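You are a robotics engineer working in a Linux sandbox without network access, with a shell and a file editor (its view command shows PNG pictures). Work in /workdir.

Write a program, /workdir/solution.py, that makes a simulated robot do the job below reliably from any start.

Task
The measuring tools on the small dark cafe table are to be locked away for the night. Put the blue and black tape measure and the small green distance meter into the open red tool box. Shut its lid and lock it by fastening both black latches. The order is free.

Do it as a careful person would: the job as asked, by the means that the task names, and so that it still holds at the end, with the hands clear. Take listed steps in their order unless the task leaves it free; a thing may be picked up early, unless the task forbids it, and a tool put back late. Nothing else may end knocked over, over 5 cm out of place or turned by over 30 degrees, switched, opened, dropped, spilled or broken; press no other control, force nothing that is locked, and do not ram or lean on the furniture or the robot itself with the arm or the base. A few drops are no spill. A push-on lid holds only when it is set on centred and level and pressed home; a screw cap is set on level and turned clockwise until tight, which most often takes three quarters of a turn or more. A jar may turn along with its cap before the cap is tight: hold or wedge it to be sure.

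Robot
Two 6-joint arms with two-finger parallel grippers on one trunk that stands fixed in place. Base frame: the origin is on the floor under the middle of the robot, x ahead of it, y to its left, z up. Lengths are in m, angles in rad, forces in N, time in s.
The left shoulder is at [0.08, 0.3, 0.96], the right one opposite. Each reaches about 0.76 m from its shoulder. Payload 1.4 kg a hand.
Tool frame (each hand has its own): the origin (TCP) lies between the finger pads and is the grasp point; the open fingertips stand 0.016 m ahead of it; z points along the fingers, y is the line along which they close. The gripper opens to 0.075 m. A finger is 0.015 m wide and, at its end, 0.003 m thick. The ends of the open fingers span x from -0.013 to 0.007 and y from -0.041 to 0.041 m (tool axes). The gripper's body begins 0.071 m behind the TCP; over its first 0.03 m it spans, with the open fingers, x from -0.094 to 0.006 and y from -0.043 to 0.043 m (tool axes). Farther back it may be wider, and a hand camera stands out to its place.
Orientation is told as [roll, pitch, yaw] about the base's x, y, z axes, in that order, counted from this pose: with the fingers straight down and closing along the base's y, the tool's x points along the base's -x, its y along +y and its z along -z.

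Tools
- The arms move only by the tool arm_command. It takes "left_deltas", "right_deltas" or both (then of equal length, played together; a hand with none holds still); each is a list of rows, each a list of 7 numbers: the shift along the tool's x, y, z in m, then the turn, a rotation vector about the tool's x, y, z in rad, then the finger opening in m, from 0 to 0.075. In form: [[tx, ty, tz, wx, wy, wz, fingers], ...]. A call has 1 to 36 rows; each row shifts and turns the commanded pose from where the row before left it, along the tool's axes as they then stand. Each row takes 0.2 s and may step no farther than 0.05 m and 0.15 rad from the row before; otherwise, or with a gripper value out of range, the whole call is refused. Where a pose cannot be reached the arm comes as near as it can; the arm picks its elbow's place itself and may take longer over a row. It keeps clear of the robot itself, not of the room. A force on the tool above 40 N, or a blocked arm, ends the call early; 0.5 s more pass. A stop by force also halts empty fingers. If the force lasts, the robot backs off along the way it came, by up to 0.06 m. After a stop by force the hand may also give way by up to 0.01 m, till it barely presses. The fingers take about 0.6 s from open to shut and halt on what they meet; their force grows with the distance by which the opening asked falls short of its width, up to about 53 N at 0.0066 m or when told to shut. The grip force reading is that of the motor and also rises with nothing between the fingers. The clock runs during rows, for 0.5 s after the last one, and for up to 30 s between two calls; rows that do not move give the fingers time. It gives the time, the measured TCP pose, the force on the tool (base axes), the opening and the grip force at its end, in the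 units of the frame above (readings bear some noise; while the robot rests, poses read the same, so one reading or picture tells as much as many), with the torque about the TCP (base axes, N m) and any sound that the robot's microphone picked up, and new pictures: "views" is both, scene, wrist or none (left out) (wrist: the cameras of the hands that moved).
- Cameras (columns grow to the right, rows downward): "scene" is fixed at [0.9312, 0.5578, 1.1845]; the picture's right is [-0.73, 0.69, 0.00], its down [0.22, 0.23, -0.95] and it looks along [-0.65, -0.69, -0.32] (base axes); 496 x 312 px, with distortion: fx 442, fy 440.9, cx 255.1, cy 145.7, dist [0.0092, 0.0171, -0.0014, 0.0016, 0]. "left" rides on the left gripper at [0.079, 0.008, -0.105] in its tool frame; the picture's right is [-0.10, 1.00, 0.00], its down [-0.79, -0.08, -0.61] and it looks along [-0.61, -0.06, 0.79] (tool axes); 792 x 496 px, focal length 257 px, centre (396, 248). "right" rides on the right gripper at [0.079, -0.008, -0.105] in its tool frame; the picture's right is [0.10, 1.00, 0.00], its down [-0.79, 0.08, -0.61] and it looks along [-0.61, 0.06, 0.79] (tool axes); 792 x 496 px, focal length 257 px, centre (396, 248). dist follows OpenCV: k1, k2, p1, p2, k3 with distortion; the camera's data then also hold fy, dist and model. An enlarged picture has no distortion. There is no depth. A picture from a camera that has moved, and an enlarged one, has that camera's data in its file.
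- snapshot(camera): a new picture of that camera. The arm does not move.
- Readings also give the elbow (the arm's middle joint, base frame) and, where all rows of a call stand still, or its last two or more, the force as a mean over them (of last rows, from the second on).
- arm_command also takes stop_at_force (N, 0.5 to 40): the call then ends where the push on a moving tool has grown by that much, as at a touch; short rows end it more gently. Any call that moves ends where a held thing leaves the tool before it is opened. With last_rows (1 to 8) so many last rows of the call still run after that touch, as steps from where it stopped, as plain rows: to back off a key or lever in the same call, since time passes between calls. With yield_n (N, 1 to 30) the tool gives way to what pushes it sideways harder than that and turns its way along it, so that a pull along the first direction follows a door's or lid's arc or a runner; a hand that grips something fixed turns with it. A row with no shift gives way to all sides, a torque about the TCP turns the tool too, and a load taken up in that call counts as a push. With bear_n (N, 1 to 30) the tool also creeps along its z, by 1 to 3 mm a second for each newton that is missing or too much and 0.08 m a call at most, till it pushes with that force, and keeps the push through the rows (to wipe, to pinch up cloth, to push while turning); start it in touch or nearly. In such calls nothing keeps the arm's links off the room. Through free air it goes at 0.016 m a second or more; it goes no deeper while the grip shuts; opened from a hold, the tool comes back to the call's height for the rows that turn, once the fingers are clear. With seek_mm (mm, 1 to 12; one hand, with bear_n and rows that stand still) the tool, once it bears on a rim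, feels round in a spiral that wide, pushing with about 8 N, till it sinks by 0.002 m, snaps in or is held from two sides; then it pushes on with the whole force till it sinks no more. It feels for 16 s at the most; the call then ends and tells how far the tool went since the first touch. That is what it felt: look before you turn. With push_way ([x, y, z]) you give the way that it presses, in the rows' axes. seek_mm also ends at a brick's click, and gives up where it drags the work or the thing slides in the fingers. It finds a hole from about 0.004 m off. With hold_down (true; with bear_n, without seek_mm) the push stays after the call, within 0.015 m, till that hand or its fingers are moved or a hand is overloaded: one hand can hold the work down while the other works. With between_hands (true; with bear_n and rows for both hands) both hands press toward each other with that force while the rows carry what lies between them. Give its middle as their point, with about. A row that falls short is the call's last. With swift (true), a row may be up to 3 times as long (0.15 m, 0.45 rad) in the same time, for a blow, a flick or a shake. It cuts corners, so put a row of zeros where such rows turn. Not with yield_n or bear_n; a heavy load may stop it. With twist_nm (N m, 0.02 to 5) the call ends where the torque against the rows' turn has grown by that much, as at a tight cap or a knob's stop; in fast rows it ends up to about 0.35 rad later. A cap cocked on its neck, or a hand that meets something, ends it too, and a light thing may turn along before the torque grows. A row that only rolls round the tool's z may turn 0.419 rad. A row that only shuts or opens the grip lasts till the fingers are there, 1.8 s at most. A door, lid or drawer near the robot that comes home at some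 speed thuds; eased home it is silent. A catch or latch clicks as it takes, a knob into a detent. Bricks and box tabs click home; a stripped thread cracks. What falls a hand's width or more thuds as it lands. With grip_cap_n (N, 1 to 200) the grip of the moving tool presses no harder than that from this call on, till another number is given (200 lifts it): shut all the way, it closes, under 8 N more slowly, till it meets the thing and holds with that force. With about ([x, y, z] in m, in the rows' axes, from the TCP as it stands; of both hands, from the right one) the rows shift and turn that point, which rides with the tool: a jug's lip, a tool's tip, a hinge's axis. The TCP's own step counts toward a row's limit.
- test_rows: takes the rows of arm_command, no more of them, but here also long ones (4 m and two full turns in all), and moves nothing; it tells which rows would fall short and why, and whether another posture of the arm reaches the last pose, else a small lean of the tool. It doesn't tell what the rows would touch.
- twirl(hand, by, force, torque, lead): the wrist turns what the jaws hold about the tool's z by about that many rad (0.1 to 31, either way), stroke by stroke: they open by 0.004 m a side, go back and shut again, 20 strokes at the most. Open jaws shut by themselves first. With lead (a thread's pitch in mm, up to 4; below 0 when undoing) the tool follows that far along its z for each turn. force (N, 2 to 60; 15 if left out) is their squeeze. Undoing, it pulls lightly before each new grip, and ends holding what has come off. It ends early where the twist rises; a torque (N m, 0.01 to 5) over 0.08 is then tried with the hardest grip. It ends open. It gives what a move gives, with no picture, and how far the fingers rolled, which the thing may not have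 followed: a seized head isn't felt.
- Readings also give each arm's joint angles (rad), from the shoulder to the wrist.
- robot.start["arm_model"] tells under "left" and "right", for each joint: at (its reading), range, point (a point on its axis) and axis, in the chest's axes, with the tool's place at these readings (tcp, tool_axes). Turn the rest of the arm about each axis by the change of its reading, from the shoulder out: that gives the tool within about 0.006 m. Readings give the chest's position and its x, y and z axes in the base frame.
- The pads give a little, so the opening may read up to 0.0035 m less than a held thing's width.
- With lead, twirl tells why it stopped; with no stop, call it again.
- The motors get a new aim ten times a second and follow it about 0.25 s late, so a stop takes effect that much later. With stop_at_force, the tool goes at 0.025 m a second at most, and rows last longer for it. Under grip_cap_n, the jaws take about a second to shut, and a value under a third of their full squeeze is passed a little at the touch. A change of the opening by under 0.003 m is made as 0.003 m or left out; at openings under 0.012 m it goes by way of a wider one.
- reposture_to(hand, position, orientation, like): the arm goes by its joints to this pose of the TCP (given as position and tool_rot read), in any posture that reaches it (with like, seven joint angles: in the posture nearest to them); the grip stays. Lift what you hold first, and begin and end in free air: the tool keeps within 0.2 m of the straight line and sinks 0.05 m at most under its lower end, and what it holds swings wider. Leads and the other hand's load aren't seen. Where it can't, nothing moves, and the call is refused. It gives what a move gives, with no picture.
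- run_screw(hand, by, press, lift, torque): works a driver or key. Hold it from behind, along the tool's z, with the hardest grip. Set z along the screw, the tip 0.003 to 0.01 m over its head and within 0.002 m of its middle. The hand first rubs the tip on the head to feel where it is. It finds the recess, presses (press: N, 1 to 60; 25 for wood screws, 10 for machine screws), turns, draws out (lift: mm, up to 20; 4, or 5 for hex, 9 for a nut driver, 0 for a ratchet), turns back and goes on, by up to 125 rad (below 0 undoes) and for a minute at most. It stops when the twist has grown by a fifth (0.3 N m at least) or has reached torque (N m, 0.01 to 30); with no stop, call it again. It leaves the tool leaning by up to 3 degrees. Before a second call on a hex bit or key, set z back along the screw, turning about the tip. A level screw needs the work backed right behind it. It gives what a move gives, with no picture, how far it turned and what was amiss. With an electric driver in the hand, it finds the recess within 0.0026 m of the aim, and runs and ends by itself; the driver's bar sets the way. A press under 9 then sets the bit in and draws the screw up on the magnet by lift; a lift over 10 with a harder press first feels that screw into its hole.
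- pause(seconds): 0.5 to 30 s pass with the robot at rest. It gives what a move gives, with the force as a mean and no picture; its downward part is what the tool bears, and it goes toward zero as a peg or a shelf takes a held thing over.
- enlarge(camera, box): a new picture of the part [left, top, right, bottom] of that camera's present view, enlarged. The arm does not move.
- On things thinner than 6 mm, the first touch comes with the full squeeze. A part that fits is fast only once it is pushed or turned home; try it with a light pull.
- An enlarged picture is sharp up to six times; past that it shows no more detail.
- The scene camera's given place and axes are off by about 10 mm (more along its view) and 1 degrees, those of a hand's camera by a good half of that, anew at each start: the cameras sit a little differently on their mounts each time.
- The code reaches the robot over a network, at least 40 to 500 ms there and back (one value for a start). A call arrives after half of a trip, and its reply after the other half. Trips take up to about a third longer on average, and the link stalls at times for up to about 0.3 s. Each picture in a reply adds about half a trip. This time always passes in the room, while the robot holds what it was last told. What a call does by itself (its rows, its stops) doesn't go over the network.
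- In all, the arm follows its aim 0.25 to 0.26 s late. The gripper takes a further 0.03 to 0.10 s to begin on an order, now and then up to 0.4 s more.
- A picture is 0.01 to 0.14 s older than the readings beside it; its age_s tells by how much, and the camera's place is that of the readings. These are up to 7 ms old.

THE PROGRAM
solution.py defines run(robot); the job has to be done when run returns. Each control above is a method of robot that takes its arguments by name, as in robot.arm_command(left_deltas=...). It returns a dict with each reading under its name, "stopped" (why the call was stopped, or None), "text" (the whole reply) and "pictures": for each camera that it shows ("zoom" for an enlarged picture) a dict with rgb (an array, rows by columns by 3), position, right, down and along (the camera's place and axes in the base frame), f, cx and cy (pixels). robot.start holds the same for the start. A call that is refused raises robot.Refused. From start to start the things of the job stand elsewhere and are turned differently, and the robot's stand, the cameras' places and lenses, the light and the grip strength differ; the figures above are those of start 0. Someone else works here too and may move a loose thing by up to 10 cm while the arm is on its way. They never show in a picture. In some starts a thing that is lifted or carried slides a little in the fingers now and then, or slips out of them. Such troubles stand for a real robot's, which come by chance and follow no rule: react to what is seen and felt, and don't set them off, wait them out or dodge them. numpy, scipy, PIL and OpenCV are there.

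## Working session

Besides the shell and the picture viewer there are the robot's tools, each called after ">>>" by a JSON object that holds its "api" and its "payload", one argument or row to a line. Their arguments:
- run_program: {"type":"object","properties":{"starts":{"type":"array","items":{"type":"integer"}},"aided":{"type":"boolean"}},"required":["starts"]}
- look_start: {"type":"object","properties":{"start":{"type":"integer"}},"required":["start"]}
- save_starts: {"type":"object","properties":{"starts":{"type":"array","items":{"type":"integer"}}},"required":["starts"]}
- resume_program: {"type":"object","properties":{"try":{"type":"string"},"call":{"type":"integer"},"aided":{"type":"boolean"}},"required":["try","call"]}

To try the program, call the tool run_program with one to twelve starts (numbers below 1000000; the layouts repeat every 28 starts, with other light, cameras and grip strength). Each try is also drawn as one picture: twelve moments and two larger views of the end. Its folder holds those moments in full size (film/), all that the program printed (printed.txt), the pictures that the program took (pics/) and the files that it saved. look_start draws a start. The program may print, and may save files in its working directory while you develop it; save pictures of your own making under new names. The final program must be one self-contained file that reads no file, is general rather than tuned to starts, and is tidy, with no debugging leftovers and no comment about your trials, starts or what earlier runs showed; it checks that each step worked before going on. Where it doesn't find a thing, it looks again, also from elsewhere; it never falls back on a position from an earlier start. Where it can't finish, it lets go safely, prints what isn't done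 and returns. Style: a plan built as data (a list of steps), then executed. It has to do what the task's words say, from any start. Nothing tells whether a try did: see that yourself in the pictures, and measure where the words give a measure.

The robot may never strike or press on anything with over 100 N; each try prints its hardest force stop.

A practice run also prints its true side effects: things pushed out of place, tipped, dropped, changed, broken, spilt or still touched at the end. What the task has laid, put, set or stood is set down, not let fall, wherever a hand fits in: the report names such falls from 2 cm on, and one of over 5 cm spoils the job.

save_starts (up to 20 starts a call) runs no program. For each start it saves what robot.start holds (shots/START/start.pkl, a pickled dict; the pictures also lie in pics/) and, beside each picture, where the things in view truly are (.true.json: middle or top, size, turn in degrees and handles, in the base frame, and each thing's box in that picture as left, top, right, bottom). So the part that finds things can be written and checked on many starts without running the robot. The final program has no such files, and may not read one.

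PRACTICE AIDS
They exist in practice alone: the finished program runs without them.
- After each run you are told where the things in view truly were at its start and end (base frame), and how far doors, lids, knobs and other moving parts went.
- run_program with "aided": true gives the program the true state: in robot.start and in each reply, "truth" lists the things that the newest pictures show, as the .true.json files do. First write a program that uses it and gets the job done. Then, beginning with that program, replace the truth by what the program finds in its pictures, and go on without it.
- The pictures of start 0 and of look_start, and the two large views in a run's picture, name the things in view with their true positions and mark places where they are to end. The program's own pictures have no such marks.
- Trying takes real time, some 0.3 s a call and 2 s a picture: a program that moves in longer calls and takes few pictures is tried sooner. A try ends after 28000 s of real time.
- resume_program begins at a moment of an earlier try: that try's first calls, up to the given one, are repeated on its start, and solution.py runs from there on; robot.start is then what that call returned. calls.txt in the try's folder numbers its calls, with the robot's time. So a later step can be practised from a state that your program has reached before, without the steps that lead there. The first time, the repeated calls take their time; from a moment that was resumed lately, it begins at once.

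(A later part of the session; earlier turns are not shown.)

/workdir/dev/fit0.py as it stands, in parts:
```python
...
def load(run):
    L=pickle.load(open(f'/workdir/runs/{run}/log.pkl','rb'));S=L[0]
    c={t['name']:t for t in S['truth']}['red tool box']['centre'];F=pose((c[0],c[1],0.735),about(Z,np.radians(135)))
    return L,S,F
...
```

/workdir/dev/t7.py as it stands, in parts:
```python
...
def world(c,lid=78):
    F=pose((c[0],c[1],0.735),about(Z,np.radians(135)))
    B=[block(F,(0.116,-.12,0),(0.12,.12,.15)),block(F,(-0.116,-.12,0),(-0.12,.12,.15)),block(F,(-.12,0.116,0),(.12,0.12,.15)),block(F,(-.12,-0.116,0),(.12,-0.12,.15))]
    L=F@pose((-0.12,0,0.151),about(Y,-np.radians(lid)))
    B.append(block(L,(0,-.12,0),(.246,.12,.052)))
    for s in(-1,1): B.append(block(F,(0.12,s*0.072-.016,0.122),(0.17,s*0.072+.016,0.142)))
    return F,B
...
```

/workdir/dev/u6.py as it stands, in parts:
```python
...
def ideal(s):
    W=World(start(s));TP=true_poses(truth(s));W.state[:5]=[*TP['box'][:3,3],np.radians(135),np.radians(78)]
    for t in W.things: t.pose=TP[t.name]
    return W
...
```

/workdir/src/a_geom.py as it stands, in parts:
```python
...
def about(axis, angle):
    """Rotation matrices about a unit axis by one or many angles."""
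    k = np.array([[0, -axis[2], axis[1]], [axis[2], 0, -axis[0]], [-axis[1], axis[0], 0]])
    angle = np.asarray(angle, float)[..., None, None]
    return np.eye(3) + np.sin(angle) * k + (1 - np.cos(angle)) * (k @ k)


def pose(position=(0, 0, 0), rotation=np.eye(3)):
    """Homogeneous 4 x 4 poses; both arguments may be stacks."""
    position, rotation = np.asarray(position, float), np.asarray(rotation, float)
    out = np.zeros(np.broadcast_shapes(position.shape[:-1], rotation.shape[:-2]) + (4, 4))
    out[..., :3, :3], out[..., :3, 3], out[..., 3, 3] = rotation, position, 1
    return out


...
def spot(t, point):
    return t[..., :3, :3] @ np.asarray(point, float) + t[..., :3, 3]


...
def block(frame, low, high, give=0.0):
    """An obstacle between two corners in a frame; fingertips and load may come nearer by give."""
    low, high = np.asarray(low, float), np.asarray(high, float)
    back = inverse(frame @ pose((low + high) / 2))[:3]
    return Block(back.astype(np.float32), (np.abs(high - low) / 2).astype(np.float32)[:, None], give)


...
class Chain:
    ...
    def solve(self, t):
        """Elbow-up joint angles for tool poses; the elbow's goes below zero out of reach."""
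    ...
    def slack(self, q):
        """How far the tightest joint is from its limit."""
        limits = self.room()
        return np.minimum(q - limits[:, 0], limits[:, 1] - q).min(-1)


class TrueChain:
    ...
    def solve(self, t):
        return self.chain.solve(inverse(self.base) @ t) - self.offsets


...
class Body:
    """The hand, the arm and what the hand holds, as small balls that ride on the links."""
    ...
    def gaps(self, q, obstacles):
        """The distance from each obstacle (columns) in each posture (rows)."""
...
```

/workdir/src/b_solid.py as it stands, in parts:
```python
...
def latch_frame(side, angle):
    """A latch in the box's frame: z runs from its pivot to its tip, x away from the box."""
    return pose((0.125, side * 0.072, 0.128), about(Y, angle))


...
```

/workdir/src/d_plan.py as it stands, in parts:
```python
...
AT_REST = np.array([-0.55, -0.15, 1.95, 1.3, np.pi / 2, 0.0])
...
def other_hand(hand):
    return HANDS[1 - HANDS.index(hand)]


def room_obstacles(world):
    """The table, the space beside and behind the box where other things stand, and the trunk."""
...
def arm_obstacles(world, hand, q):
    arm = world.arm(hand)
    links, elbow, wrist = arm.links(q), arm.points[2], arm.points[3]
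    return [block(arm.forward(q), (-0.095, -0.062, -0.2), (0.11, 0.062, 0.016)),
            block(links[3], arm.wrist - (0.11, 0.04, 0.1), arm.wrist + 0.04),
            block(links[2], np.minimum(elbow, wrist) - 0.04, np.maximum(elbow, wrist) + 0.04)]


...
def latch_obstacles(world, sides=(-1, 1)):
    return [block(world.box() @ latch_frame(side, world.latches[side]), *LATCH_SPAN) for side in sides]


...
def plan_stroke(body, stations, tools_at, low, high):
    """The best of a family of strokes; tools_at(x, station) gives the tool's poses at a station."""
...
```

```bash
cd /workdir && cat src/f_job.py dev/lib.py dev/wrap.py dev/e1.py dev/u7.py dev/u6.py; cat solution.py
```

```text
# ---------------------------------------------------------------- the job

class Job:
    """The skills of which the plan is made."""

    def __init__(self, robot):
        self.robot, self.world = robot, World(robot.start)
        self.arms = Arms(robot, self.world)
        self.box_found, self.surveyed = False, set()

    # ---- finding things

    def find_box(self):
        world = self.world
        pictures = {picture.camera: picture for picture in world.pictures(self.robot.start)}
        self.box_found = world.find_box(pictures['scene'])
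        if self.box_found:
            for camera in ('scene',) + HANDS:
                if camera in HANDS and not world.learn(pictures[camera]):
                    continue
                self.notice(pictures[camera])

    def notice(self, picture):
        """Bring what is known of the loose things up to date with a picture."""
        for thing in self.world.things[::-1]:
            if not self.world.is_packed(thing) and not self.holder(thing):
                if thing.pose is None or self.world.confirm(thing, picture) is False:
                    self.world.discover(thing, picture)

    def holder(self, thing):
        return next((hand for hand, load in self.arms.loads.items() if load and load[0] is thing), None)

    def look_from(self, hand, target, wish):
        """Take a hand's camera to where it sees a point well, and look."""
        arms = self.arms
        arms.rise(hand)
        arms.set_grip(hand, WIDE)
        arms.travel(hand, plan_look(self.world, hand, arms.obstacles(hand), arms.joints(hand), target, wish))
        return arms.look(hand)

    def survey(self, hand):
        """Look at the box with the wrist rolled in three ways, to learn how the arm truly stands."""
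        if hand in self.surveyed:
            return
        if other_hand(hand) in self.surveyed:
            self.arms.rest(other_hand(hand))
        fitted = 0
        for roll in (0.0, 1.2, -1.2, 0.6, -0.6):
            target = spot(self.world.box(), (0.2, 0, 0.03))
            picture = self.look_from(hand, target, lambda q, eyes: 2 * (q[:, 5] - roll) ** 2
                                     + 30 * (np.linalg.norm(eyes - target, axis=1) - 0.32) ** 2)
            fitted += picture.fitted
            if picture.fitted:
                self.notice(picture)
            if fitted == 3:
                break
        if fitted < 2:
            raise Stuck(f'the {hand} camera does not make out the box')
        self.surveyed.add(hand)

    def inspect(self, hand, thing):
        """Look closely at a thing, aslant at its side; tell whether it was found."""
        target, side = thing.pose[:3, 3], (thing.pose @ level_frame(thing)[0])[:3, 1]

        def wish(q, eyes):
            aslant = np.abs(unit(eyes - target) @ side)
            return (40 * (np.linalg.norm(eyes - target, axis=1) - 0.24) ** 2
                    + (0 if thing.coloured else 12 * (aslant - 0.55) ** 2))

        picture = self.look_from(hand, target, wish)
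        return self.world.confirm(thing, picture) or self.world.discover(thing, picture)

    def search_for(self, thing):
        """Look for a thing all over the table and in the box."""
        world, arms = self.world, self.arms
        thing.pose = None
        if world.discover(thing, arms.look('scene')):
            return
        for hand in HANDS:
            arms.rest(other_hand(hand))
            self.survey(hand)
            for where in ((0.24, 0, 0.02), (0, 0, 0.03), (0.2, -0.12, 0.02), (0.2, 0.1, 0.02)):
                target = spot(world.box(), where)
                aside = DICE.normal(0, 0.08, 3) + (0, 0, 0.3)
                picture = self.look_from(hand, target, lambda q, eyes: 20 * ((eyes - target - aside) ** 2).sum(1))
                if thing.pose is not None or world.discover(thing, picture):
                    return
        raise Stuck(f'the {thing.name} is not to be seen')

    # ---- packing

    def take(self, thing):
        """Pick a thing up; tell with which hand, and which hand is to pack it if it is only moved."""
        world, arms = self.world, self.arms
        transfer = plan_transfer(world, thing)
        grasp, hand = transfer.grasp, transfer.grasp.hand
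        if grasp.cost > 1.6:
            raise Stuck(f'no hand fits round the {thing.name}')
        planned = thing.pose
        arms.rest(other_hand(hand))
        self.survey(hand)
        if not thing.coloured and not self.inspect(hand, thing):
            thing.pose = None
            return None
        for _ in range(3):
            if gap_between(planned, thing.pose)[0] > 0.02 or gap_between(planned, thing.pose)[1] > 0.3:
                return None
            grasp = plan_grasps(world, hand, thing, arms.obstacles(hand, without=thing), [grasp.pitch])[0]
            arms.set_grip(hand, grasp.opening)
            obstacles = arms.obstacles(hand, without=thing) + [thing_obstacle(thing, 0.012)]
            descent = way_out(arms.body(hand), obstacles, grasp.posture, Z, 0.06, 0.03)[::-1]
            if gap_between(arms.tool(hand), world.arm(hand).forward(descent[0]))[0] < 0.02 and aimed:
                break
            arms.travel(hand, descent[0])
            picture = arms.look(hand)
            aimed = world.confirm(thing, picture)
            if aimed is False:
                if not world.discover(thing, picture):
                    thing.pose = None
                return None
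            aimed = True
        arms.follow(hand, descent, obstacles, exact=True)
        arms.look(hand)
        arms.set_grip(hand, 0.0)
        width = 2 * level_frame(thing)[1][1]
        if not width - 0.008 < arms.opening(hand) < width + 0.004:
            arms.set_grip(hand, grasp.opening)
            arms.rise(hand, 0.06)
            thing.pose = None
            return None
        arms.loads[hand] = (thing, grasp.hold)
        return hand, transfer.packer

    def put(self, hand, packer):
        """Set the held thing down in the box or, for a packer, on the table."""
        world, arms = self.world, self.arms
        thing, hold = arms.loads[hand]
        later = [t for t in world.things if t is not thing and t.pose is not None and not world.is_packed(t)]
        if packer:
            setting = plan_staging(world, hand, thing, hold, packer)
        elif later:
            setting = plan_sharing(world, hand, thing, hold, later[0])
        else:
            setting = plan_packing(world, hand, thing, hold)
        in_box = inverse(world.box()) @ setting.place
        arms.rise(hand, 0.04)
        for second in (False, True):
            obstacles = arms.obstacles(hand, hollow=not packer)
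            posture = world.arm(hand).solve(world.box() @ in_box @ inverse(hold))
            descent = way_out(arms.body(hand), obstacles, posture, Z, 0.04 if packer else 0.17, 0.03)[::-1]
            if not second:
                arms.travel(hand, descent[0])
                arms.look(hand)
        arms.follow(hand, descent[:-1], obstacles, exact=True)
        stop = arms.send(hand, arms.rows(hand, descent[-1:], 0.005) + arms.still(hand), stop_at_force=14)
        arms.set_grip(hand, min(WIDE, 2 * level_frame(thing)[1][1] + 0.014))
        arms.loads[hand] = None
        place = arms.tool(hand) @ hold
        level = level_frame(thing)[0]
        heading = math.atan2(*(place @ level)[1::-1, 0])
        thing.pose = thing.resting(world.state[2] + WALL * (not packer), level[:3, :3].T, *place[:2, 3], heading)
        arms.rise(hand, 0.05)
        picture = arms.look(hand)
        world.confirm(thing, picture) or world.discover(thing, picture)

    def pack(self):
        world = self.world
        for _ in range(8):
            for thing in world.things:
                if thing.pose is None:
                    self.search_for(thing)
            loose = [thing for thing in world.things if not world.is_packed(thing)]
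            if not loose:
                return
            taken = self.take(first_to_pack(world, loose) if len(loose) == 2 else loose[0])
            if taken:
                self.put(*taken)


def run(robot):
    job = Job(robot)
    job.find_box()
    job.survey('left')
    job.pack()
import sys,pickle,time,json,glob
sys.path.insert(0,'/workdir/dev')
for _f in sorted(glob.glob('/workdir/src/[a-y]_*.py')): exec(compile(open(_f).read(),_f,'exec'))
from mont import mont
np.set_printoptions(precision=2,suppress=True,linewidth=190)
def start(s): return pickle.load(open(f'/workdir/shots/{s}/start.pkl','rb'))
def truth(s): return {t['name']:t for c in ('scene','left','right') for t in json.load(open(f'/workdir/shots/{s}/pics/000_{c}.true.json'))['things']}
def true_poses(T):
    out={}
    if 'red tool box' in T: c=T['red tool box']['centre'];out['box']=pose((c[0],c[1],.735),about(Z,np.radians(T['red tool box']['yaw']-90)))
    if 'tape measure' in T: out['tape measure']=pose(T['tape measure']['centre'],about(Z,np.radians(T['tape measure']['yaw'])))
    if 'laser distance meter' in T: out['distance meter']=pose(T['laser distance meter']['centre'],about(Z,np.radians(T['laser distance meter']['yaw']+90)))
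    return out
def overlay(W,p,sc=1):
    im=p.rgb[:,:,::-1].copy();m=W.robot_mask(p,p.lens,p.eye);im[m>0]=im[m>0]//2+50
    T=inverse(p.eye)@W.box();part,pts,_=W.outline_marks(p,m,W.state)
    for k,q in zip(part,pts): cv2.circle(im,tuple(p.lens.pixels(spot(T@(lid_frame(W.lid) if k else np.eye(4)),q)).round().astype(int)),1,(0,255,255),-1)
    for t in W.things:
        if t.pose is not None:
            for q in carry(inverse(p.eye)@t.pose,block_points(-t.half,t.half,.008)):
                if q[2]>.02: cv2.circle(im,tuple(p.lens.pixels(q).round().astype(int)),1,(255,0,255),-1)
    return cv2.resize(im,None,fx=sc,fy=sc,interpolation=cv2.INTER_AREA)
# dev wrapper: logs all calls (replayable), writes a trace file and overlays
import traceback
class Logged:
    def __init__(s,robot,replay=None):
        s._r=robot;s._log=[];s._replay=replay;s.start=robot.start if robot else replay[0][2];s._log.append(('start',{},s.start));s.Refused=getattr(robot,'Refused',ValueError);s._truth={t['name']:t for t in s.start.get('truth',[])}
    def __getattr__(s,name):
        def call(**kw):
            if s._replay:
                if len(s._log)>=len(s._replay): raise SystemExit('replay over')
                n,k,r=s._replay[len(s._log)]
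                if n!=name: raise SystemExit(f'replay diverged at {len(s._log)} {n} {name}')
            else: r=getattr(s._r,name)(**kw)
            s._log.append((name,kw,r))
            for t in r.get('truth',[]): s._truth[t['name']]=t
            if name=='arm_command':
                h='left' if 'left_deltas' in kw else 'right';odd=[l for l in r['text'].split('\n') if not l.startswith(('time','left_','right_','chest','left joints','right joints','truth'))]
                T(f"#{len(s._log)-1} t{r['time']:.0f} {h[0]} n{len(kw[h+'_deltas'])} p{np.array(r[h+'_position'])*100} F{np.array(r[h+'_force'])} o{r[h+'_opening']}",r['stopped'] or '',*[o[:200] for o in odd],depth=2)
            return r
        return call
TR=[]
def T(*a,depth=0):
    st=[f.name for f in traceback.extract_stack() if '/src/f_' in f.filename or '/src/g_' in f.filename]
    TR.append(' '.join(map(str,a))+('  <'+'/'.join(st[-2:])+'>' if depth else ''))
PICS=[]
def instrument(L):
    def wrap(cls,name,after):
        f=getattr(cls,name)
        def g(self,*a,**k):
            r=f(self,*a,**k);after(self,r,*a,**k);return r
        setattr(cls,name,g)
    def err(W,t):
        TP=true_poses(L._truth)
        if t.pose is None: return 'None'
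        b=spot(inverse(W.box()),t.pose[:3,3])*1000;out=f'at {b.round()} up{np.argmax(np.abs(t.pose[2,:3]))}'
        if t.name in TP and 'box' in TP:
            P=W.box()@inverse(TP['box'])@TP[t.name];R=P[:3,:3].T@t.pose[:3,:3]
            out+=f' err {((t.pose-P)[:3,3]*1000).round()} {(np.degrees(np.arctan2(R[1,0],R[0,0]))+90)%180-90:.0f}'
        return out
    def aft(what):
        def f(W,r,t,p):
            T(f'   {what} {t.name[0]} {p.camera} {r} {np.array(getattr(p,"note",0))} {err(W,t)}')
            if PICS and PICS[-1][0] is p: PICS[-1][2]=overlay(W,p)
        return f
    wrap(World,'confirm',aft('confirm'));wrap(World,'discover',aft('discover'))
    def looked(A,p,cam):
        W=A.world;T(f'#{len(L._log)-1} look {cam} {p.fitted} {np.array(getattr(p,"note",0))} box {W.state[:3]*1000} {np.degrees(W.state[3:5])}',depth=1);PICS.append([p,len(L._log)-1,overlay(W,p)])
    wrap(Arms,'look',looked)
    g=globals()
    for n in('plan_transfer','plan_sharing','plan_staging','plan_packing'):
        def mk(f,n):
            def w(*a,**k):
                r=f(*a,**k)
                if '/src/d_' not in traceback.extract_stack()[-2].filename: T('  ',n,'%.2f'%r.cost,*((a[1].name,r.grasp.hand,'%.2f pitch %.2f'%(r.grasp.cost,r.grasp.pitch),r.packer) if n=='plan_transfer' else (r.posture,)))
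                return r
            return w
        g[n]=mk(g[n],n)
def finish(L,save=True):
    import os
    open('trace.txt','w').write('\n'.join(TR)+'\n');os.makedirs('ov',exist_ok=True)
    for p,k,im in PICS: cv2.imwrite(f'ov/{k:03d}{p.camera[0]}.jpg',im)
    if save: pickle.dump(L._log,open('log.pkl','wb'))
def logged_run(robot,main,replay=None):
    L=Logged(robot,replay);instrument(L);t0=time.process_time()
    try: main(L)
    except Exception: e=traceback.format_exc();T(e);print(e[-600:])
    finally: T('cpu %.0f'%(time.process_time()-t0));finish(L,replay is None)
def plan_stroke(body, stations, tool_of, low, high):
    def postures(x, k): return body.arm.solve(tool_of(x, k))
    def cost(x):
        total, before = np.zeros(len(x)), None
        for k, obstacles in enumerate(stations):
            q = postures(x, k); alive = total < 40
            total[alive] += body.crowding(q[alive], obstacles, 0.012); total[~alive] += 50
            if before is not None: total += 0.1*((q-before)**2).sum(1)
            before = q
        return total
    return explore(cost, low, high)
def main(robot):
    job=Job(robot);job.find_box();W,A=job.world,job.arms
    job.survey('left');job.survey('right');h='right';A.set_grip(h,0.0)
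    base=room_obstacles(W)+arm_obstacles(W,'left',A.joints('left'))+box_obstacles(W,False)+latch_obstacles(W)
    angs=np.linspace(W.lid+.12,0,6);body=A.body(h)
    def tool(x,a):
        R=turn((1-a/angs[0])*x[:,3:6])@turn(x[:,:3])@FINGERS_DOWN
        P=carry(W.box()@lid_frame(a),np.c_[x[:,6:8],np.full(len(x),LID_THICK)])
        return pose(P-R[:,:,2]*FINGERTIP,R)
    c,x=plan_stroke(body,[base+lid_obstacles(W,a,0.04) for a in angs],lambda x,k:tool(x,angs[k]),[-2]*3+[-.8]*3+[.19,-.09],[2]*3+[.8]*3+[.225,.09])
    Q=lambda a:W.arm(h).solve(tool(x[None],a))[0]
    T('stroke',c,x,[Q(a) for a in angs],[body.gaps(Q(a),base+lid_obstacles(W,a,0.04)).min() for a in angs])
    A.travel(h,Q(W.lid+.2))
    def lid():
        p=A.look('scene');T('   LID',robot._truth['red tool box lid']['now'],robot._truth['red tool box']['centre'])
    prev=W.lid+.2
    for a in np.radians([74,68,60,50,35,20,8,0,-2]):
        stop=A.send(h,A.rows(h,np.array([Q(b) for b in np.linspace(prev,a,8)]),0.01)+A.still(h,3));prev=a;T(np.degrees(a),A.reply['right_mean force']);lid()
        if robot._truth['red tool box lid']['now']<np.degrees(a)-15: break
    A.rise(h,0.05);lid();A.rest(h)
    for s in(-1,1):
        tg=spot(W.box()@latch_frame(s,1.),(0,0,.02));eye=tg+W.box()[:3,:3]@np.array([.1,-s*.12,.06]);hh='left'
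        p=job.look_from(hh,tg,lambda q,e:100*((e-eye)**2).sum(1))
    tg=spot(W.box(),(0,0,.2));eye=tg+W.box()[:3,:3]@np.array([.15,.15,.15]);job.look_from('left',tg,lambda q,e:100*((e-eye)**2).sum(1))
from u6 import *
seen=set()
for s in range(28):
    W=ideal(s);c=tuple(W.state[:2])
    if c in seen: continue
    seen.add(c);h='right';body=Body(W.arm(h),WIDE)
    base=room_obstacles(W)+arm_obstacles(W,'left',AT_REST)+latch_obstacles(W)+[block(W.box(),(-.12,-.12,0),(.12,.12,.15),.03)]
    st=[(a,base+lid_obstacles(W,a+.05,0.02)) for a in np.linspace(W.lid-.05,0.02,5)]
    t0=time.time();cost,x=plan_stroke(body,st,lambda x,a:straddling(W,x,a,W.lid),[-1,.15,-.9,-.2,-.25,-.9,0,-.1],[1,.22,.9,.35,.25,.9,.35,.1])
    Q=[W.arm(h).solve(straddling(W,x[None],a,W.lid))[0] for a,_ in st]
    print(s,np.array(c),'%.2f'%cost,x,Q[0],Q[-1],np.array([body.gaps(q,o).min() for q,(a,o) in zip(Q,st)])*1000,'%.2f'%W.arm(h).slack(np.array(Q)).min())
from lib import *
def ideal(s):
    W=World(start(s));TP=true_poses(truth(s));W.state[:5]=[*TP['box'][:3,3],np.radians(135),np.radians(78)]
    for t in W.things: t.pose=TP[t.name]
    return W
def desc(W,t,tr,st):
    g=tr.grasp;h=g.hand;arm=W.arm(h);ob=obstacles_for(W,h,AT_REST,False,t);b=Body(arm,g.opening)
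    ob2=obstacles_for(W,h,AT_REST,tr.packer is None,t);b2=Body(arm,2*t.half[1]+.014,load_points(t,g.hold))
    p1=way_out(b,ob+[thing_obstacle(t,.012)],g.posture,Z,.08);p2=way_out(b2,ob2,st.posture,Z,.17 if tr.packer is None else .05)
    return f"{t.name[0]}{h[0].upper()}{'*' if tr.packer else ' '}%.2f %2d/%2d(%2d/%2d n%d,%d) "%(g.cost+st.cost,1000*b.gaps(g.posture,ob).min(),1000*b2.gaps(st.posture,ob2).min(),1000*b.gaps(p1,ob).min(),1000*b2.gaps(p2,ob2).min(),len(p1),len(p2))
if __name__=='__main__':
  for s in map(int,sys.argv[1:]):
    line='%2d'%s;t0=time.time()
    W=ideal(s);f=first_to_pack(W,W.things);order=sorted(W.things,key=lambda t:t is not f)
    for t in order:
            for _ in range(2):
                tr=plan_transfer(W,t);g=tr.grasp
                st=plan_staging(W,g.hand,t,g.hold,tr.packer) if tr.packer else plan_sharing(W,g.hand,t,g.hold,order[1]) if t is f else plan_packing(W,g.hand,t,g.hold)
                line+=' '+desc(W,t,tr,st);t.pose=st.place
                if tr.packer is None: break
    print(line,'%.0fs'%(time.time()-t0),flush=True)
exec(open('/workdir/dev/lib.py').read());exec(open('/workdir/dev/wrap.py').read())
exec(compile(open('/workdir/dev/e1.py').read(),'/workdir/src/g_e1.py','exec'))
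def run(robot): logged_run(robot,main)
```

View /workdir/start0/pics/000_scene.png

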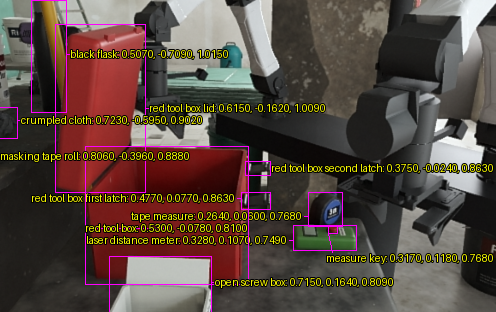

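```bash
cd /workdir && python3 - <<'E'
import json
for s in (0,4):
    T=json.load(open(f'shots/{s}/pics/000_scene.true.json'))
    for t in T['things']:
        if 'box' in t['name'] and 'tool' in t['name']: print(t)
E
cat runs/007_start4/printed.txt | tail -20; ls runs/007_start4 runs/007_start4/pics; tail -30 runs/007_start4/trace.txt | cut -c1-220
```

```text
{'name': 'red tool box lid', 'centre': [0.615, -0.162, 1.009], 'handles': [[0.596, -0.144, 1.126]], 'moves': 'turns', 'axis': [0.71, 0.71, 0.0], 'pivot': [0.615, -0.163, 0.886], 'now': 78.0, 'shut_open': [0.0, 100.0], 'box': [55, 24, 145, 192]}
{'name': 'red tool box first latch', 'centre': [0.477, 0.077, 0.863], 'handles': [[0.468, 0.086, 0.863]], 'moves': 'turns', 'axis': [-0.71, -0.71, 0.0], 'pivot': [0.493, 0.062, 0.863], 'now': 80.0, 'shut_open': [0.0, 80.0], 'box': [241, 192, 270, 209]}
{'name': 'red tool box second latch', 'centre': [0.375, -0.024, 0.863], 'handles': [[0.367, -0.016, 0.863]], 'moves': 'turns', 'axis': [-0.71, -0.71, 0.0], 'pivot': [0.391, -0.04, 0.863], 'now': 80.0, 'shut_open': [0.0, 80.0], 'box': [245, 161, 270, 175]}
{'name': 'red tool box', 'centre': [0.53, -0.078, 0.81], 'size': [0.24, 0.24, 0.15], 'yaw': -135.0, 'tilt': 0, 'foot_top_z': [0.735, 0.885], 'box': [85, 146, 248, 284]}
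{'name': 'red tool box lid', 'centre': [0.615, -0.162, 1.009], 'handles': [[0.596, -0.144, 1.126]], 'moves': 'turns', 'axis': [0.71, 0.71, 0.0], 'pivot': [0.615, -0.163, 0.886], 'now': 78.0, 'shut_open': [0.0, 100.0], 'box': [71, 25, 122, 215]}
{'name': 'red tool box first latch', 'centre': [0.477, 0.077, 0.863], 'handles': [[0.468, 0.086, 0.863]], 'moves': 'turns', 'axis': [-0.71, -0.71, 0.0], 'pivot': [0.493, 0.062, 0.863], 'now': 80.0, 'shut_open': [0.0, 80.0], 'box': [253, 180, 282, 198]}
{'name': 'red tool box second latch', 'centre': [0.375, -0.024, 0.863], 'handles': [[0.367, -0.016, 0.863]], 'moves': 'turns', 'axis': [-0.71, -0.71, 0.0], 'pivot': [0.391, -0.04, 0.863], 'now': 80.0, 'shut_open': [0.0, 80.0], 'box': [237, 144, 260, 159]}
{'name': 'red tool box', 'centre': [0.53, -0.078, 0.81], 'size': [0.24, 0.24, 0.15], 'yaw': -135.0, 'tilt': 0, 'foot_top_z': [0.735, 0.885], 'box': [107, 135, 259, 288]}
runs/007_start4:
calls.txt
film
film.png
log.pkl
ov
pics
printed.txt
solution.py
trace.txt

runs/007_start4/pics:
000_left.json
000_left.png
000_right.json
000_right.png
000_scene.json
000_scene.png
002_left.json
002_left.png
005_left.json
005_left.png
008_left.json
008_left.png
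014_right.json
014_right.png
017_right.json
017_right.png
020_right.json
020_right.png
025_scene.json
025_scene.png
027_scene.json
027_scene.png
029_scene.json
029_scene.png
031_scene.json
031_scene.png
033_scene.json
033_scene.png
035_scene.json
035_scene.png
039_left.json
039_left.png
042_left.json
042_left.png
044_left.json
044_left.png
74.0 [6.28, 3.48, 7.03]
#18 look scene True [207.     0.84   0.53] box [525.32 -72.05 740.25] [135.34  68.61]  <main/lid>
   LID 68.8 [0.53, -0.078, 0.81]
#19 t56 r n9 p[ 51.23 -18.26 112.59] F[4.7 4.  5.1] o0.0   <main>
68.0 [5.8, 4.18, 6.04]
#20 look scene True [210.     0.78   0.38] box [525.45 -72.26 740.29] [135.44  58.14]  <main/lid>
   LID 58.5 [0.53, -0.078, 0.81]
#21 t59 r n6 p[ 48.64 -16.98 111.26] F[4.8 3.1 4.6] o0.0   <main>
59.99999999999999 [6.08, 3.87, 5.16]
#22 look scene True [201.     0.77   0.19] box [525.53 -72.31 740.33] [135.46  51.  ]  <main/lid>
   LID 51.4 [0.53, -0.078, 0.81]
#23 t63 r n12 p[ 46.64 -14.45 110.16] F[4.3 3.3 3.2] o0.0   <main>
50.0 [5.12, 3.75, 4.25]
#24 look scene True [193.     0.8    0.16] box [525.51 -72.26 740.23] [135.48  44.78]  <main/lid>
   LID 45.1 [0.53, -0.078, 0.81]
#25 t67 r n11 p[ 43.08 -10.38 107.39] F[3.6 3.  2.5] o0.0  heard: thud  <main>
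35.0 [4.26, 3.84, 2.76]
#26 look scene True [152.     0.86   6.9 ] box [524.88 -72.1  740.15] [135.31  -0.3 ]  <main/lid>
   LID -0.0 [0.53, -0.078, 0.81]
#27 t69 r n3 p[ 43.01 -10.62 111.97] F[ 1.4 -1.1 -0.3] o0.0   <main>
#28 look scene True [152.     0.86   0.08] box [524.86 -72.02 740.08] [135.26  -0.28]  <main/lid>
   LID -0.0 [0.53, -0.078, 0.81]
#29 t77 r n31 p[ 23.44 -40.55  98.62] F[ 2.3 -0.6  0.8] o0.0   <main>
#30 t80 l n11 p[41.34 15.43 94.63] F[-1.   1.9  0.7] o0.075   <main/look_from>
#31 look left True [56.    0.95  0.27] box [524.89 -71.98 740.11] [135.25  -0.29]  <main/look_from>
#32 t85 l n17 p[43.39  4.94 99.68] F[ 2.6 -1.2  1.5] o0.075   <main/look_from>
#33 look left True [115.     0.95   3.22] box [524.56 -72.12 740.13] [135.24  -0.25]  <main/look_from>
#34 t89 l n11 p[ 39.37  -4.86 109.53] F[-1.8  3.  -3.9] o0.075   <main/look_from>
#35 look left True [95.    0.95  1.98] box [524.7  -72.35 740.26] [135.27  -0.24]  <main/look_from>
cpu 13
```

```bash
cd /workdir && cat runs/006_start4/trace.txt | cut -c1-200
```

```text
   discover d scene True [   0.86 3661.  ] at [ 304. -113.   14.] up2 err [5. 3. 0.] 1
   discover t scene False [0. 0.] None
   confirm d left True [   0.91 4055.11] at [ 309. -107.   16.] up2 err [-2.  2.  2.] 0
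   discover t left True [   0.93 1291.81] at [225.  83.  33.] up2 err [-0. -1.  0.] -1
   confirm d right None [63.    1.    1.22] at [ 308. -111.   18.] up2 err [1. 4. 4.] 0
   confirm t right False [0. 0.] at [225.  79.  35.] up2 err [3. 1. 2.] -1
   discover t right False [0. 0.] at [225.  79.  35.] up2 err [3. 1. 2.] -1
#1 t4 l n5 p[42.47 23.27 92.16] F[7.5 0.1 0.5] o0.075   <survey/look_from>
#2 look left True [125.     0.96   2.35] box [529.1  -74.16 738.66] [135.69  77.43]  <survey/look_from>
   confirm d left True [   0.9  3101.04] at [ 309. -107.   17.] up2 err [-3.  2.  3.] 0
   confirm t left True [  0.94 603.12] at [226.  80.  34.] up2 err [2. 1. 1.] 1
#3 t8 l n8 p[ 32.18  10.59 100.71] F[ 2.6 -1.5  1.1] o0.075   <survey/look_from>
#4 look left True [147.     0.96   2.32] box [528.85 -73.83 738.5 ] [135.71  77.56]  <survey/look_from>
   confirm d left True [   0.87 3794.68] at [ 307. -105.   17.] up2 err [-3. -0.  3.] 2
   confirm t left True [  0.85 747.25] at [227.  82.  34.] up2 err [-1.  1.  1.] -1
#5 t14 l n21 p[36.8  16.09 96.4 ] F[ 1.2 -1.1  1.9] o0.075   <survey/look_from>
#6 look left True [165.     1.     1.07] box [528.51 -74.81 739.11] [135.78  77.56]  <survey/look_from>
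   confirm d left None [165.     1.     1.07] at [ 308. -107.   16.] up2 err [-2.  1.  2.] 2
   confirm t left True [   0.94 1603.17] at [227.  81.  33.] up2 err [0. 1. 0.] -3
   plan_transfer 0.23 tape measure left 0.07 pitch 0.30 None
#7 t23 r n8 p[ 38.35 -30.22  91.33] F[3.  0.2 0.1] o0.075   <pack/take>
#8 t26 r n9 p[ 23.03 -40.7   98.16] F[ 2.4 -0.7  1.3] o0.075   <pack/take>
#9 t32 l n21 p[29.91 14.37 89.24] F[ 1.1 -1.5  0.7] o0.075   <inspect/look_from>
#10 look left True [116.     0.9    2.37] box [528.32 -74.73 738.53] [135.78  77.59]  <inspect/look_from>
   confirm t left True [   0.91 1312.93] at [227.  82.  34.] up2 err [-0.  0.  1.] 1
#11 t34 l n1 p[29.93 14.37 89.24] F[ 0.1 -0.6  1.1] o0.061   <pack/take>
#12 t42 l n36 p[31.03  6.91 85.36] F[-2.4  6.4 -0.5] o0.061   <pack/take>
#13 t45 l n10 p[29.64  1.86 84.35] F[-1.5  4.2  0.6] o0.061   <pack/take>
#14 look left False 0 box [528.32 -74.73 738.53] [135.78  77.59]  <pack/take>
   confirm t left True [  0.74 393.19] at [225.  84.  34.] up2 err [-1. -2.  1.] -1
#15 t48 l n8 p[31.69  1.55 77.35] F[-1.   1.3  1.9] o0.061   <pack/take>
#16 t50 l n2 p[31.92  1.85 77.33] F[ 0.9 -1.   0.6] o0.061   <pack/take>
#17 look left True [25.    1.    0.57] box [528.48 -74.91 738.24] [135.8  77.6]  <pack/take>
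#18 t52 l n1 p[31.88  1.92 77.28] F[-0.9 -0.6  1.3] o0.0318   <pack/take>
   plan_sharing 0.89 [ 0.74  1.33  0.61  1.    1.97 -1.73]
#19 t56 l n7 p[30.14  3.75 84.1 ] F[-0.2  1.2 -5.3] o0.0318   <pack/put>
#20 t60 l n14 p[54.11 -4.44 96.46] F[-8.8  9.  -6.3] o0.0317   <pack/put>
#21 look left True [61.    1.    4.86] box [529.09 -74.81 738.43] [135.81  77.67]  <pack/put>
#22 t64 l n10 p[56.23 -1.95 80.23] F[-6.4  4.8 -1.6] o0.0317   <pack/put>
#23 t65 l n2 p[55.91 -1.48 79.23] F[ 3.4 -3.  -1.9] o0.0317   <pack/put>
#24 t67 l n4 p[55.51 -1.3  79.09] F[0.1 0.7 1.3] o0.0317 stopped in row 3 (left hand): the force on the tool changed by as much as was asked; the commanded pose now lies on the row's line, as far alon
#25 t68 l n1 p[55.47 -1.35 78.9 ] F[-8.6  8.   0.5] o0.0486   <pack/put>
#26 t72 l n14 p[56.67 -3.11 92.48] F[ 5.8 -5.5  0.6] o0.0486   <pack/put>
#27 look left True [56.    1.    1.89] box [529.12 -74.59 738.37] [135.78  77.69]  <pack/put>
   confirm t left None [56.    1.    1.89] at [ 32. -55.  40.] up2 err [-5. -1.  1.] 1
   discover t left False [56.    1.    1.89] at [ 32. -55.  40.] up2 err [-5. -1.  1.] 1
   plan_transfer 0.63 distance meter left 0.04 pitch 0.15 None
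#28 t78 l n1 p[56.72 -3.05 92.43] F[ 0.1 -0.5  0.4] o0.0747   <pack/take>
#29 t86 l n34 p[39.58 21.11 82.75] F[ 3.5 -1.6  1.2] o0.0747   <pack/take>
#30 look left True [30.    1.    1.77] box [528.99 -74.5  738.44] [135.78  77.7 ]  <pack/take>
   confirm d left True [   0.9  3985.97] at [ 309. -106.   17.] up2 err [-3.  2.  3.] 1
#31 t89 l n7 p[38.82 21.44 76.15] F[-1.1  1.5  1.5] o0.0747   <pack/take>
#32 t90 l n2 p[38.75 21.45 76.02] F[0.4 0.5 1.7] o0.0747   <pack/take>
#33 look left False 0 box [528.99 -74.5  738.44] [135.78  77.7 ]  <pack/take>
#34 t92 l n1 p[38.66 21.37 75.96] F[ 1.  -0.2  2.2] o0.0494   <pack/take>
   plan_packing 0.60 [ 0.78  1.3   0.66  0.74  1.65 -1.6 ]
#35 t94 l n4 p[38.01 21.5  78.79] F[ 1.2 -0.3 -3.4] o0.0494   <pack/put>
#36 t101 l n29 p[55.79 -8.4  95.48] F[-4.7  5.1 -3.4] o0.0494   <pack/put>
#37 look left True [45.    0.76  0.47] box [529.01 -74.19 738.49] [135.76  77.72]  <pack/put>
#38 t106 l n15 p[ 54.35 -10.16  78.75] F[-4.9  6.3 -0.6] o0.0494   <pack/put>
#39 t107 l n2 p[ 54.57 -10.24  79.11] F[-11.2  11.8  -0.5] o0.0494   <pack/put>
#40 t109 l n4 p[ 54.78 -10.19  78.37] F[-2.   1.3 -0.2] o0.0494 stopped in row 4 (left hand): the force on the tool changed by as much as was asked; the commanded pose now lies on the row's line, as f
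#41 t110 l n1 p[ 54.7  -10.13  78.33] F[-3.9  5.2 -0.5] o0.0635   <pack/put>
#42 t115 l n18 p[52.5  -7.62 92.59] F[-1.7  0.7 -2.7] o0.0635   <pack/put>
#43 look left True [31.    0.9   0.64] box [529.09 -74.18 738.52] [135.76  77.73]  <pack/put>
   confirm d left False [   0.   1394.95] at [-28.   0.  20.] up2 err [-3.  4. -0.] -1
   discover d left False [   0.   1394.95] at [-28.   0.  20.] up2 err [-3.  4. -0.] -1
cpu 19
```

```bash
cd /workdir && cat >> src/d_plan.py <<'E'


def lifting(world, x, side, angle):
    """Tool poses with the shut fingertips against the outer face of a latch.

    x: the hand's roll, and its heading and slope with the latch open and with the latch shut.
    """
    share = min(max(angle / LATCH_OPEN, 0), 1)
    heading, slope = (share * x[:, 1:3] + (1 - share) * x[:, 3:5]).T
    axes = about(Z, heading) @ about(Y, -np.pi / 2 - slope) @ about(Z, x[:, 0])
    latch = latch_frame(side, angle)
    bulk = np.abs(latch[:3, 0] @ axes)[:, :2] @ (0.0075, 0.003)
    tip = spot(latch, (0.004, 0, 0.034 - 0.007 * share)) + np.outer(bulk, latch[:3, 0])
    return world.box() @ pose(tip - axes[:, :, 2] * FINGERTIP, axes)
E
cat > dev/u8.py <<'E'
from u6 import *
seen=set()
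for s in range(28):
    W=ideal(s);c=tuple(W.state[:2])
    if c in seen: continue
    seen.add(c);W.state[LID]=0
    for h,side in (('left',-1),('left',1),('right',1),('right',-1)):
        body=Body(W.arm(h),0.0)
        base=room_obstacles(W)+arm_obstacles(W,other_hand(h),AT_REST)+latch_obstacles(W,[-side])+[block(W.box(),(-.12,-.12,0),(.12,.12,.2),.03)]
        st=[(a,base) for a in np.linspace(LATCH_OPEN+.3,0,4)]
        t0=time.time();cost,x=plan_stroke(body,st,lambda x,a:lifting(W,x,side,a),[-np.pi,-.9,-.2,-.6,-.2],[np.pi,.9,.45,.6,.6])
        Q=[W.arm(h).solve(lifting(W,x[None],side,a))[0] for a,_ in st]
        print(s,np.array(c),h,side,'%.2f'%cost,x,Q[0],Q[-1],np.array([body.gaps(q,o).min() for q,(a,o) in zip(Q,st)])*1000,'%.2f'%W.arm(h).slack(np.array(Q)).min())
print(W.chains['left'].limits)
E
cd dev && export OMP_NUM_THREADS=1 OPENBLAS_NUM_THREADS=1 && python3 u8.py
```

```text
0 [ 0.53 -0.08] left -1 0.01 [ 1.45 -0.03  0.36 -0.04  0.27] [ 0.19  0.61  2.38 -0.99  0.99  1.44] [ 0.22  0.55  2.33 -0.97  0.99  1.5 ] [59.71 62.91 56.52 39.01] 0.55
0 [ 0.53 -0.08] left 1 0.01 [-2.63 -0.5   0.42 -0.39  0.36] [ 0.64  0.35  2.47 -0.75  0.99 -0.8 ] [ 0.68  0.24  2.42 -0.68  1.11 -0.7 ] [50.83 57.34 57.79 38.98] 0.56
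0 [ 0.53 -0.08] right 1 0.01 [1.85 0.28 0.45 0.24 0.49] [1.11 0.87 1.42 0.95 2.69 0.39] [1.06 0.77 1.38 1.05 2.65 0.34] [57.71 61.75 55.2  39.09] 0.42
0 [ 0.53 -0.08] right -1 0.01 [2.73 0.5  0.35 0.44 0.28] [1.02 0.98 1.23 0.3  2.71 0.49] [1.   0.94 1.15 0.4  2.79 0.48] [52.13 59.06 58.   39.01] 0.32
2 [ 0.6  -0.08] left -1 0.01 [ 1.36 -0.08  0.41 -0.08  0.34] [ 0.15  0.74  2.   -0.64  0.92  1.45] [ 0.18  0.68  1.95 -0.64  0.93  1.52] [59.5  62.96 56.62 38.97] 0.54
2 [ 0.6  -0.08] left 1 0.01 [2.22 0.29 0.45 0.28 0.34] [ 0.69  0.47  2.33 -0.77  1.75  1.01] [ 0.7   0.4   2.28 -0.77  1.75  0.99] [58.73 63.41 57.47 38.94] 0.70
2 [ 0.6  -0.08] right 1 0.01 [2.38 0.47 0.45 0.43 0.41] [0.95 0.69 1.74 0.17 2.61 0.19] [0.92 0.6  1.69 0.25 2.64 0.15] [58.39 63.23 57.31 39.01] 0.47
2 [ 0.6  -0.08] right -1 0.01 [2.73 0.5  0.34 0.42 0.26] [0.92 1.15 0.95 0.25 2.65 0.29] [0.9  1.13 0.84 0.32 2.74 0.27] [53.12 60.07 58.01 38.98] 0.34
3 [ 0.49 -0.11] left -1 0.01 [ 1.37 -0.08  0.45 -0.08  0.35] [ 0.32  0.52  2.44 -0.87  1.08  1.52] [ 0.34  0.45  2.39 -0.88  1.08  1.58] [59.41 62.87 56.68 39.04] 0.48
3 [ 0.49 -0.11] left 1 0.02 [-2.72 -0.61  0.44 -0.47  0.41] [ 0.74  0.35  2.42 -0.67  0.98 -0.74] [ 0.8   0.23  2.37 -0.57  1.16 -0.62] [46.82 53.37 56.11 38.94] 0.61
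3 [ 0.49 -0.11] right 1 0.02 [1.5  0.13 0.45 0.08 0.58] [1.14 0.91 1.42 1.24 2.64 0.41] [1.06 0.75 1.42 1.26 2.53 0.28] [44.13 50.51 55.78 39.01] 0.23
3 [ 0.49 -0.11] right -1 0.01 [2.57 0.4  0.37 0.37 0.39] [1.05 0.94 1.26 0.61 2.75 0.65] [1.01 0.87 1.19 0.75 2.72 0.63] [55.14 60.47 57.71 38.9 ] 0.36
5 [ 0.57 -0.11] left -1 0.01 [ 1.41 -0.05  0.42 -0.05  0.34] [ 0.27  0.66  2.16 -0.76  1.06  1.48] [ 0.29  0.61  2.11 -0.76  1.06  1.54] [59.45 62.77 56.54 39.01] 0.52
5 [ 0.57 -0.11] left 1 0.01 [-2.52 -0.35  0.36 -0.28  0.28] [ 0.72  0.5   2.35 -0.88  1.18 -0.78] [ 0.74  0.42  2.3  -0.86  1.26 -0.72] [56.89 63.28 57.98 38.99] 0.65
5 [ 0.57 -0.11] right 1 0.01 [2.28 0.36 0.45 0.32 0.42] [0.98 0.63 1.8  0.38 2.67 0.35] [0.94 0.55 1.75 0.49 2.69 0.32] [58.83 63.52 57.58 38.99] 0.42
5 [ 0.57 -0.11] right -1 0.01 [0.86 0.54 0.45 0.52 0.44] [ 0.97  1.05  1.3   0.17  2.58 -1.42] [ 0.94  0.95  1.29  0.25  2.58 -1.45] [55.91 61.08 56.74 39.3 ] 0.52
7 [ 0.53 -0.01] left -1 0.01 [ 1.4  -0.06  0.44 -0.08  0.37] [-0.01  0.53  2.35 -0.68  0.82  1.28] [ 0.01  0.46  2.3  -0.66  0.8   1.36] [59.39 62.76 56.56 39.01] 0.70
7 [ 0.53 -0.01] left 1 0.02 [-2.66 -0.53  0.42 -0.41  0.39] [ 0.41  0.25  2.58 -0.63  0.77 -0.96] [ 0.47  0.1   2.53 -0.56  0.91 -0.81] [50.07 56.37 57.7  38.94] 0.45
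7 [ 0.53 -0.01] right 1 0.02 [2.23 0.46 0.45 0.44 0.5 ] [1.18 0.88 1.34 0.77 2.69 0.5 ] [1.13 0.78 1.29 0.89 2.64 0.46] [47.17 52.97 56.27 38.98] 0.42
7 [ 0.53 -0.01] right -1 0.03 [2.91 0.72 0.35 0.6  0.23] [1.07 1.04 1.16 0.08 2.59 0.4 ] [1.06 1.02 1.08 0.11 2.75 0.38] [43.18 50.44 50.25 38.91] 0.36
8 [ 0.49 -0.04] left -1 0.01 [ 1.34 -0.08  0.45 -0.09  0.35] [ 0.09  0.48  2.49 -0.81  0.9   1.41] [ 0.12  0.41  2.44 -0.81  0.87  1.48] [59.26 62.83 56.7  38.99] 0.55
8 [ 0.49 -0.04] left 1 0.02 [-2.74 -0.64  0.44 -0.49  0.43] [ 0.54  0.23  2.56 -0.58  0.8  -0.89] [ 0.61  0.07  2.51 -0.48  0.98 -0.72] [45.58 52.03 54.79 38.95] 0.47
8 [ 0.49 -0.04] right 1 0.06 [1.81 0.33 0.45 0.28 0.6 ] [1.22 0.95 1.27 1.15 2.68 0.5 ] [1.14 0.81 1.24 1.21 2.54 0.39] [29.67 38.15 49.98 39.  ] 0.30
8 [ 0.49 -0.04] right -1 0.02 [2.83 0.59 0.37 0.52 0.3 ] [1.1  0.96 1.24 0.33 2.69 0.6 ] [1.09 0.92 1.16 0.44 2.78 0.61] [46.38 53.77 57.6  38.89] 0.33
9 [ 0.57 -0.04] left -1 0.01 [ 1.44 -0.03  0.32 -0.04  0.24] [ 0.08  0.69  2.25 -0.95  0.88  1.42] [ 0.1   0.63  2.2  -0.93  0.87  1.49] [59.77 63.03 56.62 39.02] 0.57
9 [ 0.57 -0.04] left 1 0.01 [-2.55 -0.37  0.36 -0.31  0.28] [ 0.53  0.4   2.51 -0.9   0.99 -0.84] [ 0.56  0.3   2.47 -0.87  1.05 -0.76] [56.12 62.63 57.98 38.98] 0.51
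9 [ 0.57 -0.04] right 1 0.01 [2.37 0.47 0.45 0.44 0.44] [1.07 0.75 1.59 0.43 2.66 0.39] [1.02 0.66 1.55 0.53 2.65 0.35] [58.41 63.23 57.34 39.02] 0.44
9 [ 0.57 -0.04] right -1 0.02 [2.85 0.61 0.34 0.52 0.26] [0.99 1.07 1.1  0.13 2.61 0.37] [0.98 1.05 1.01 0.2  2.73 0.35] [47.36 54.86 57.63 38.98] 0.38
[[-2.58  3.02]
 [-1.54  2.06]
 [ 0.03  3.05]
 [-1.54  1.54]
 [ 0.03  3.11]
 [-2.06  2.06]]
```

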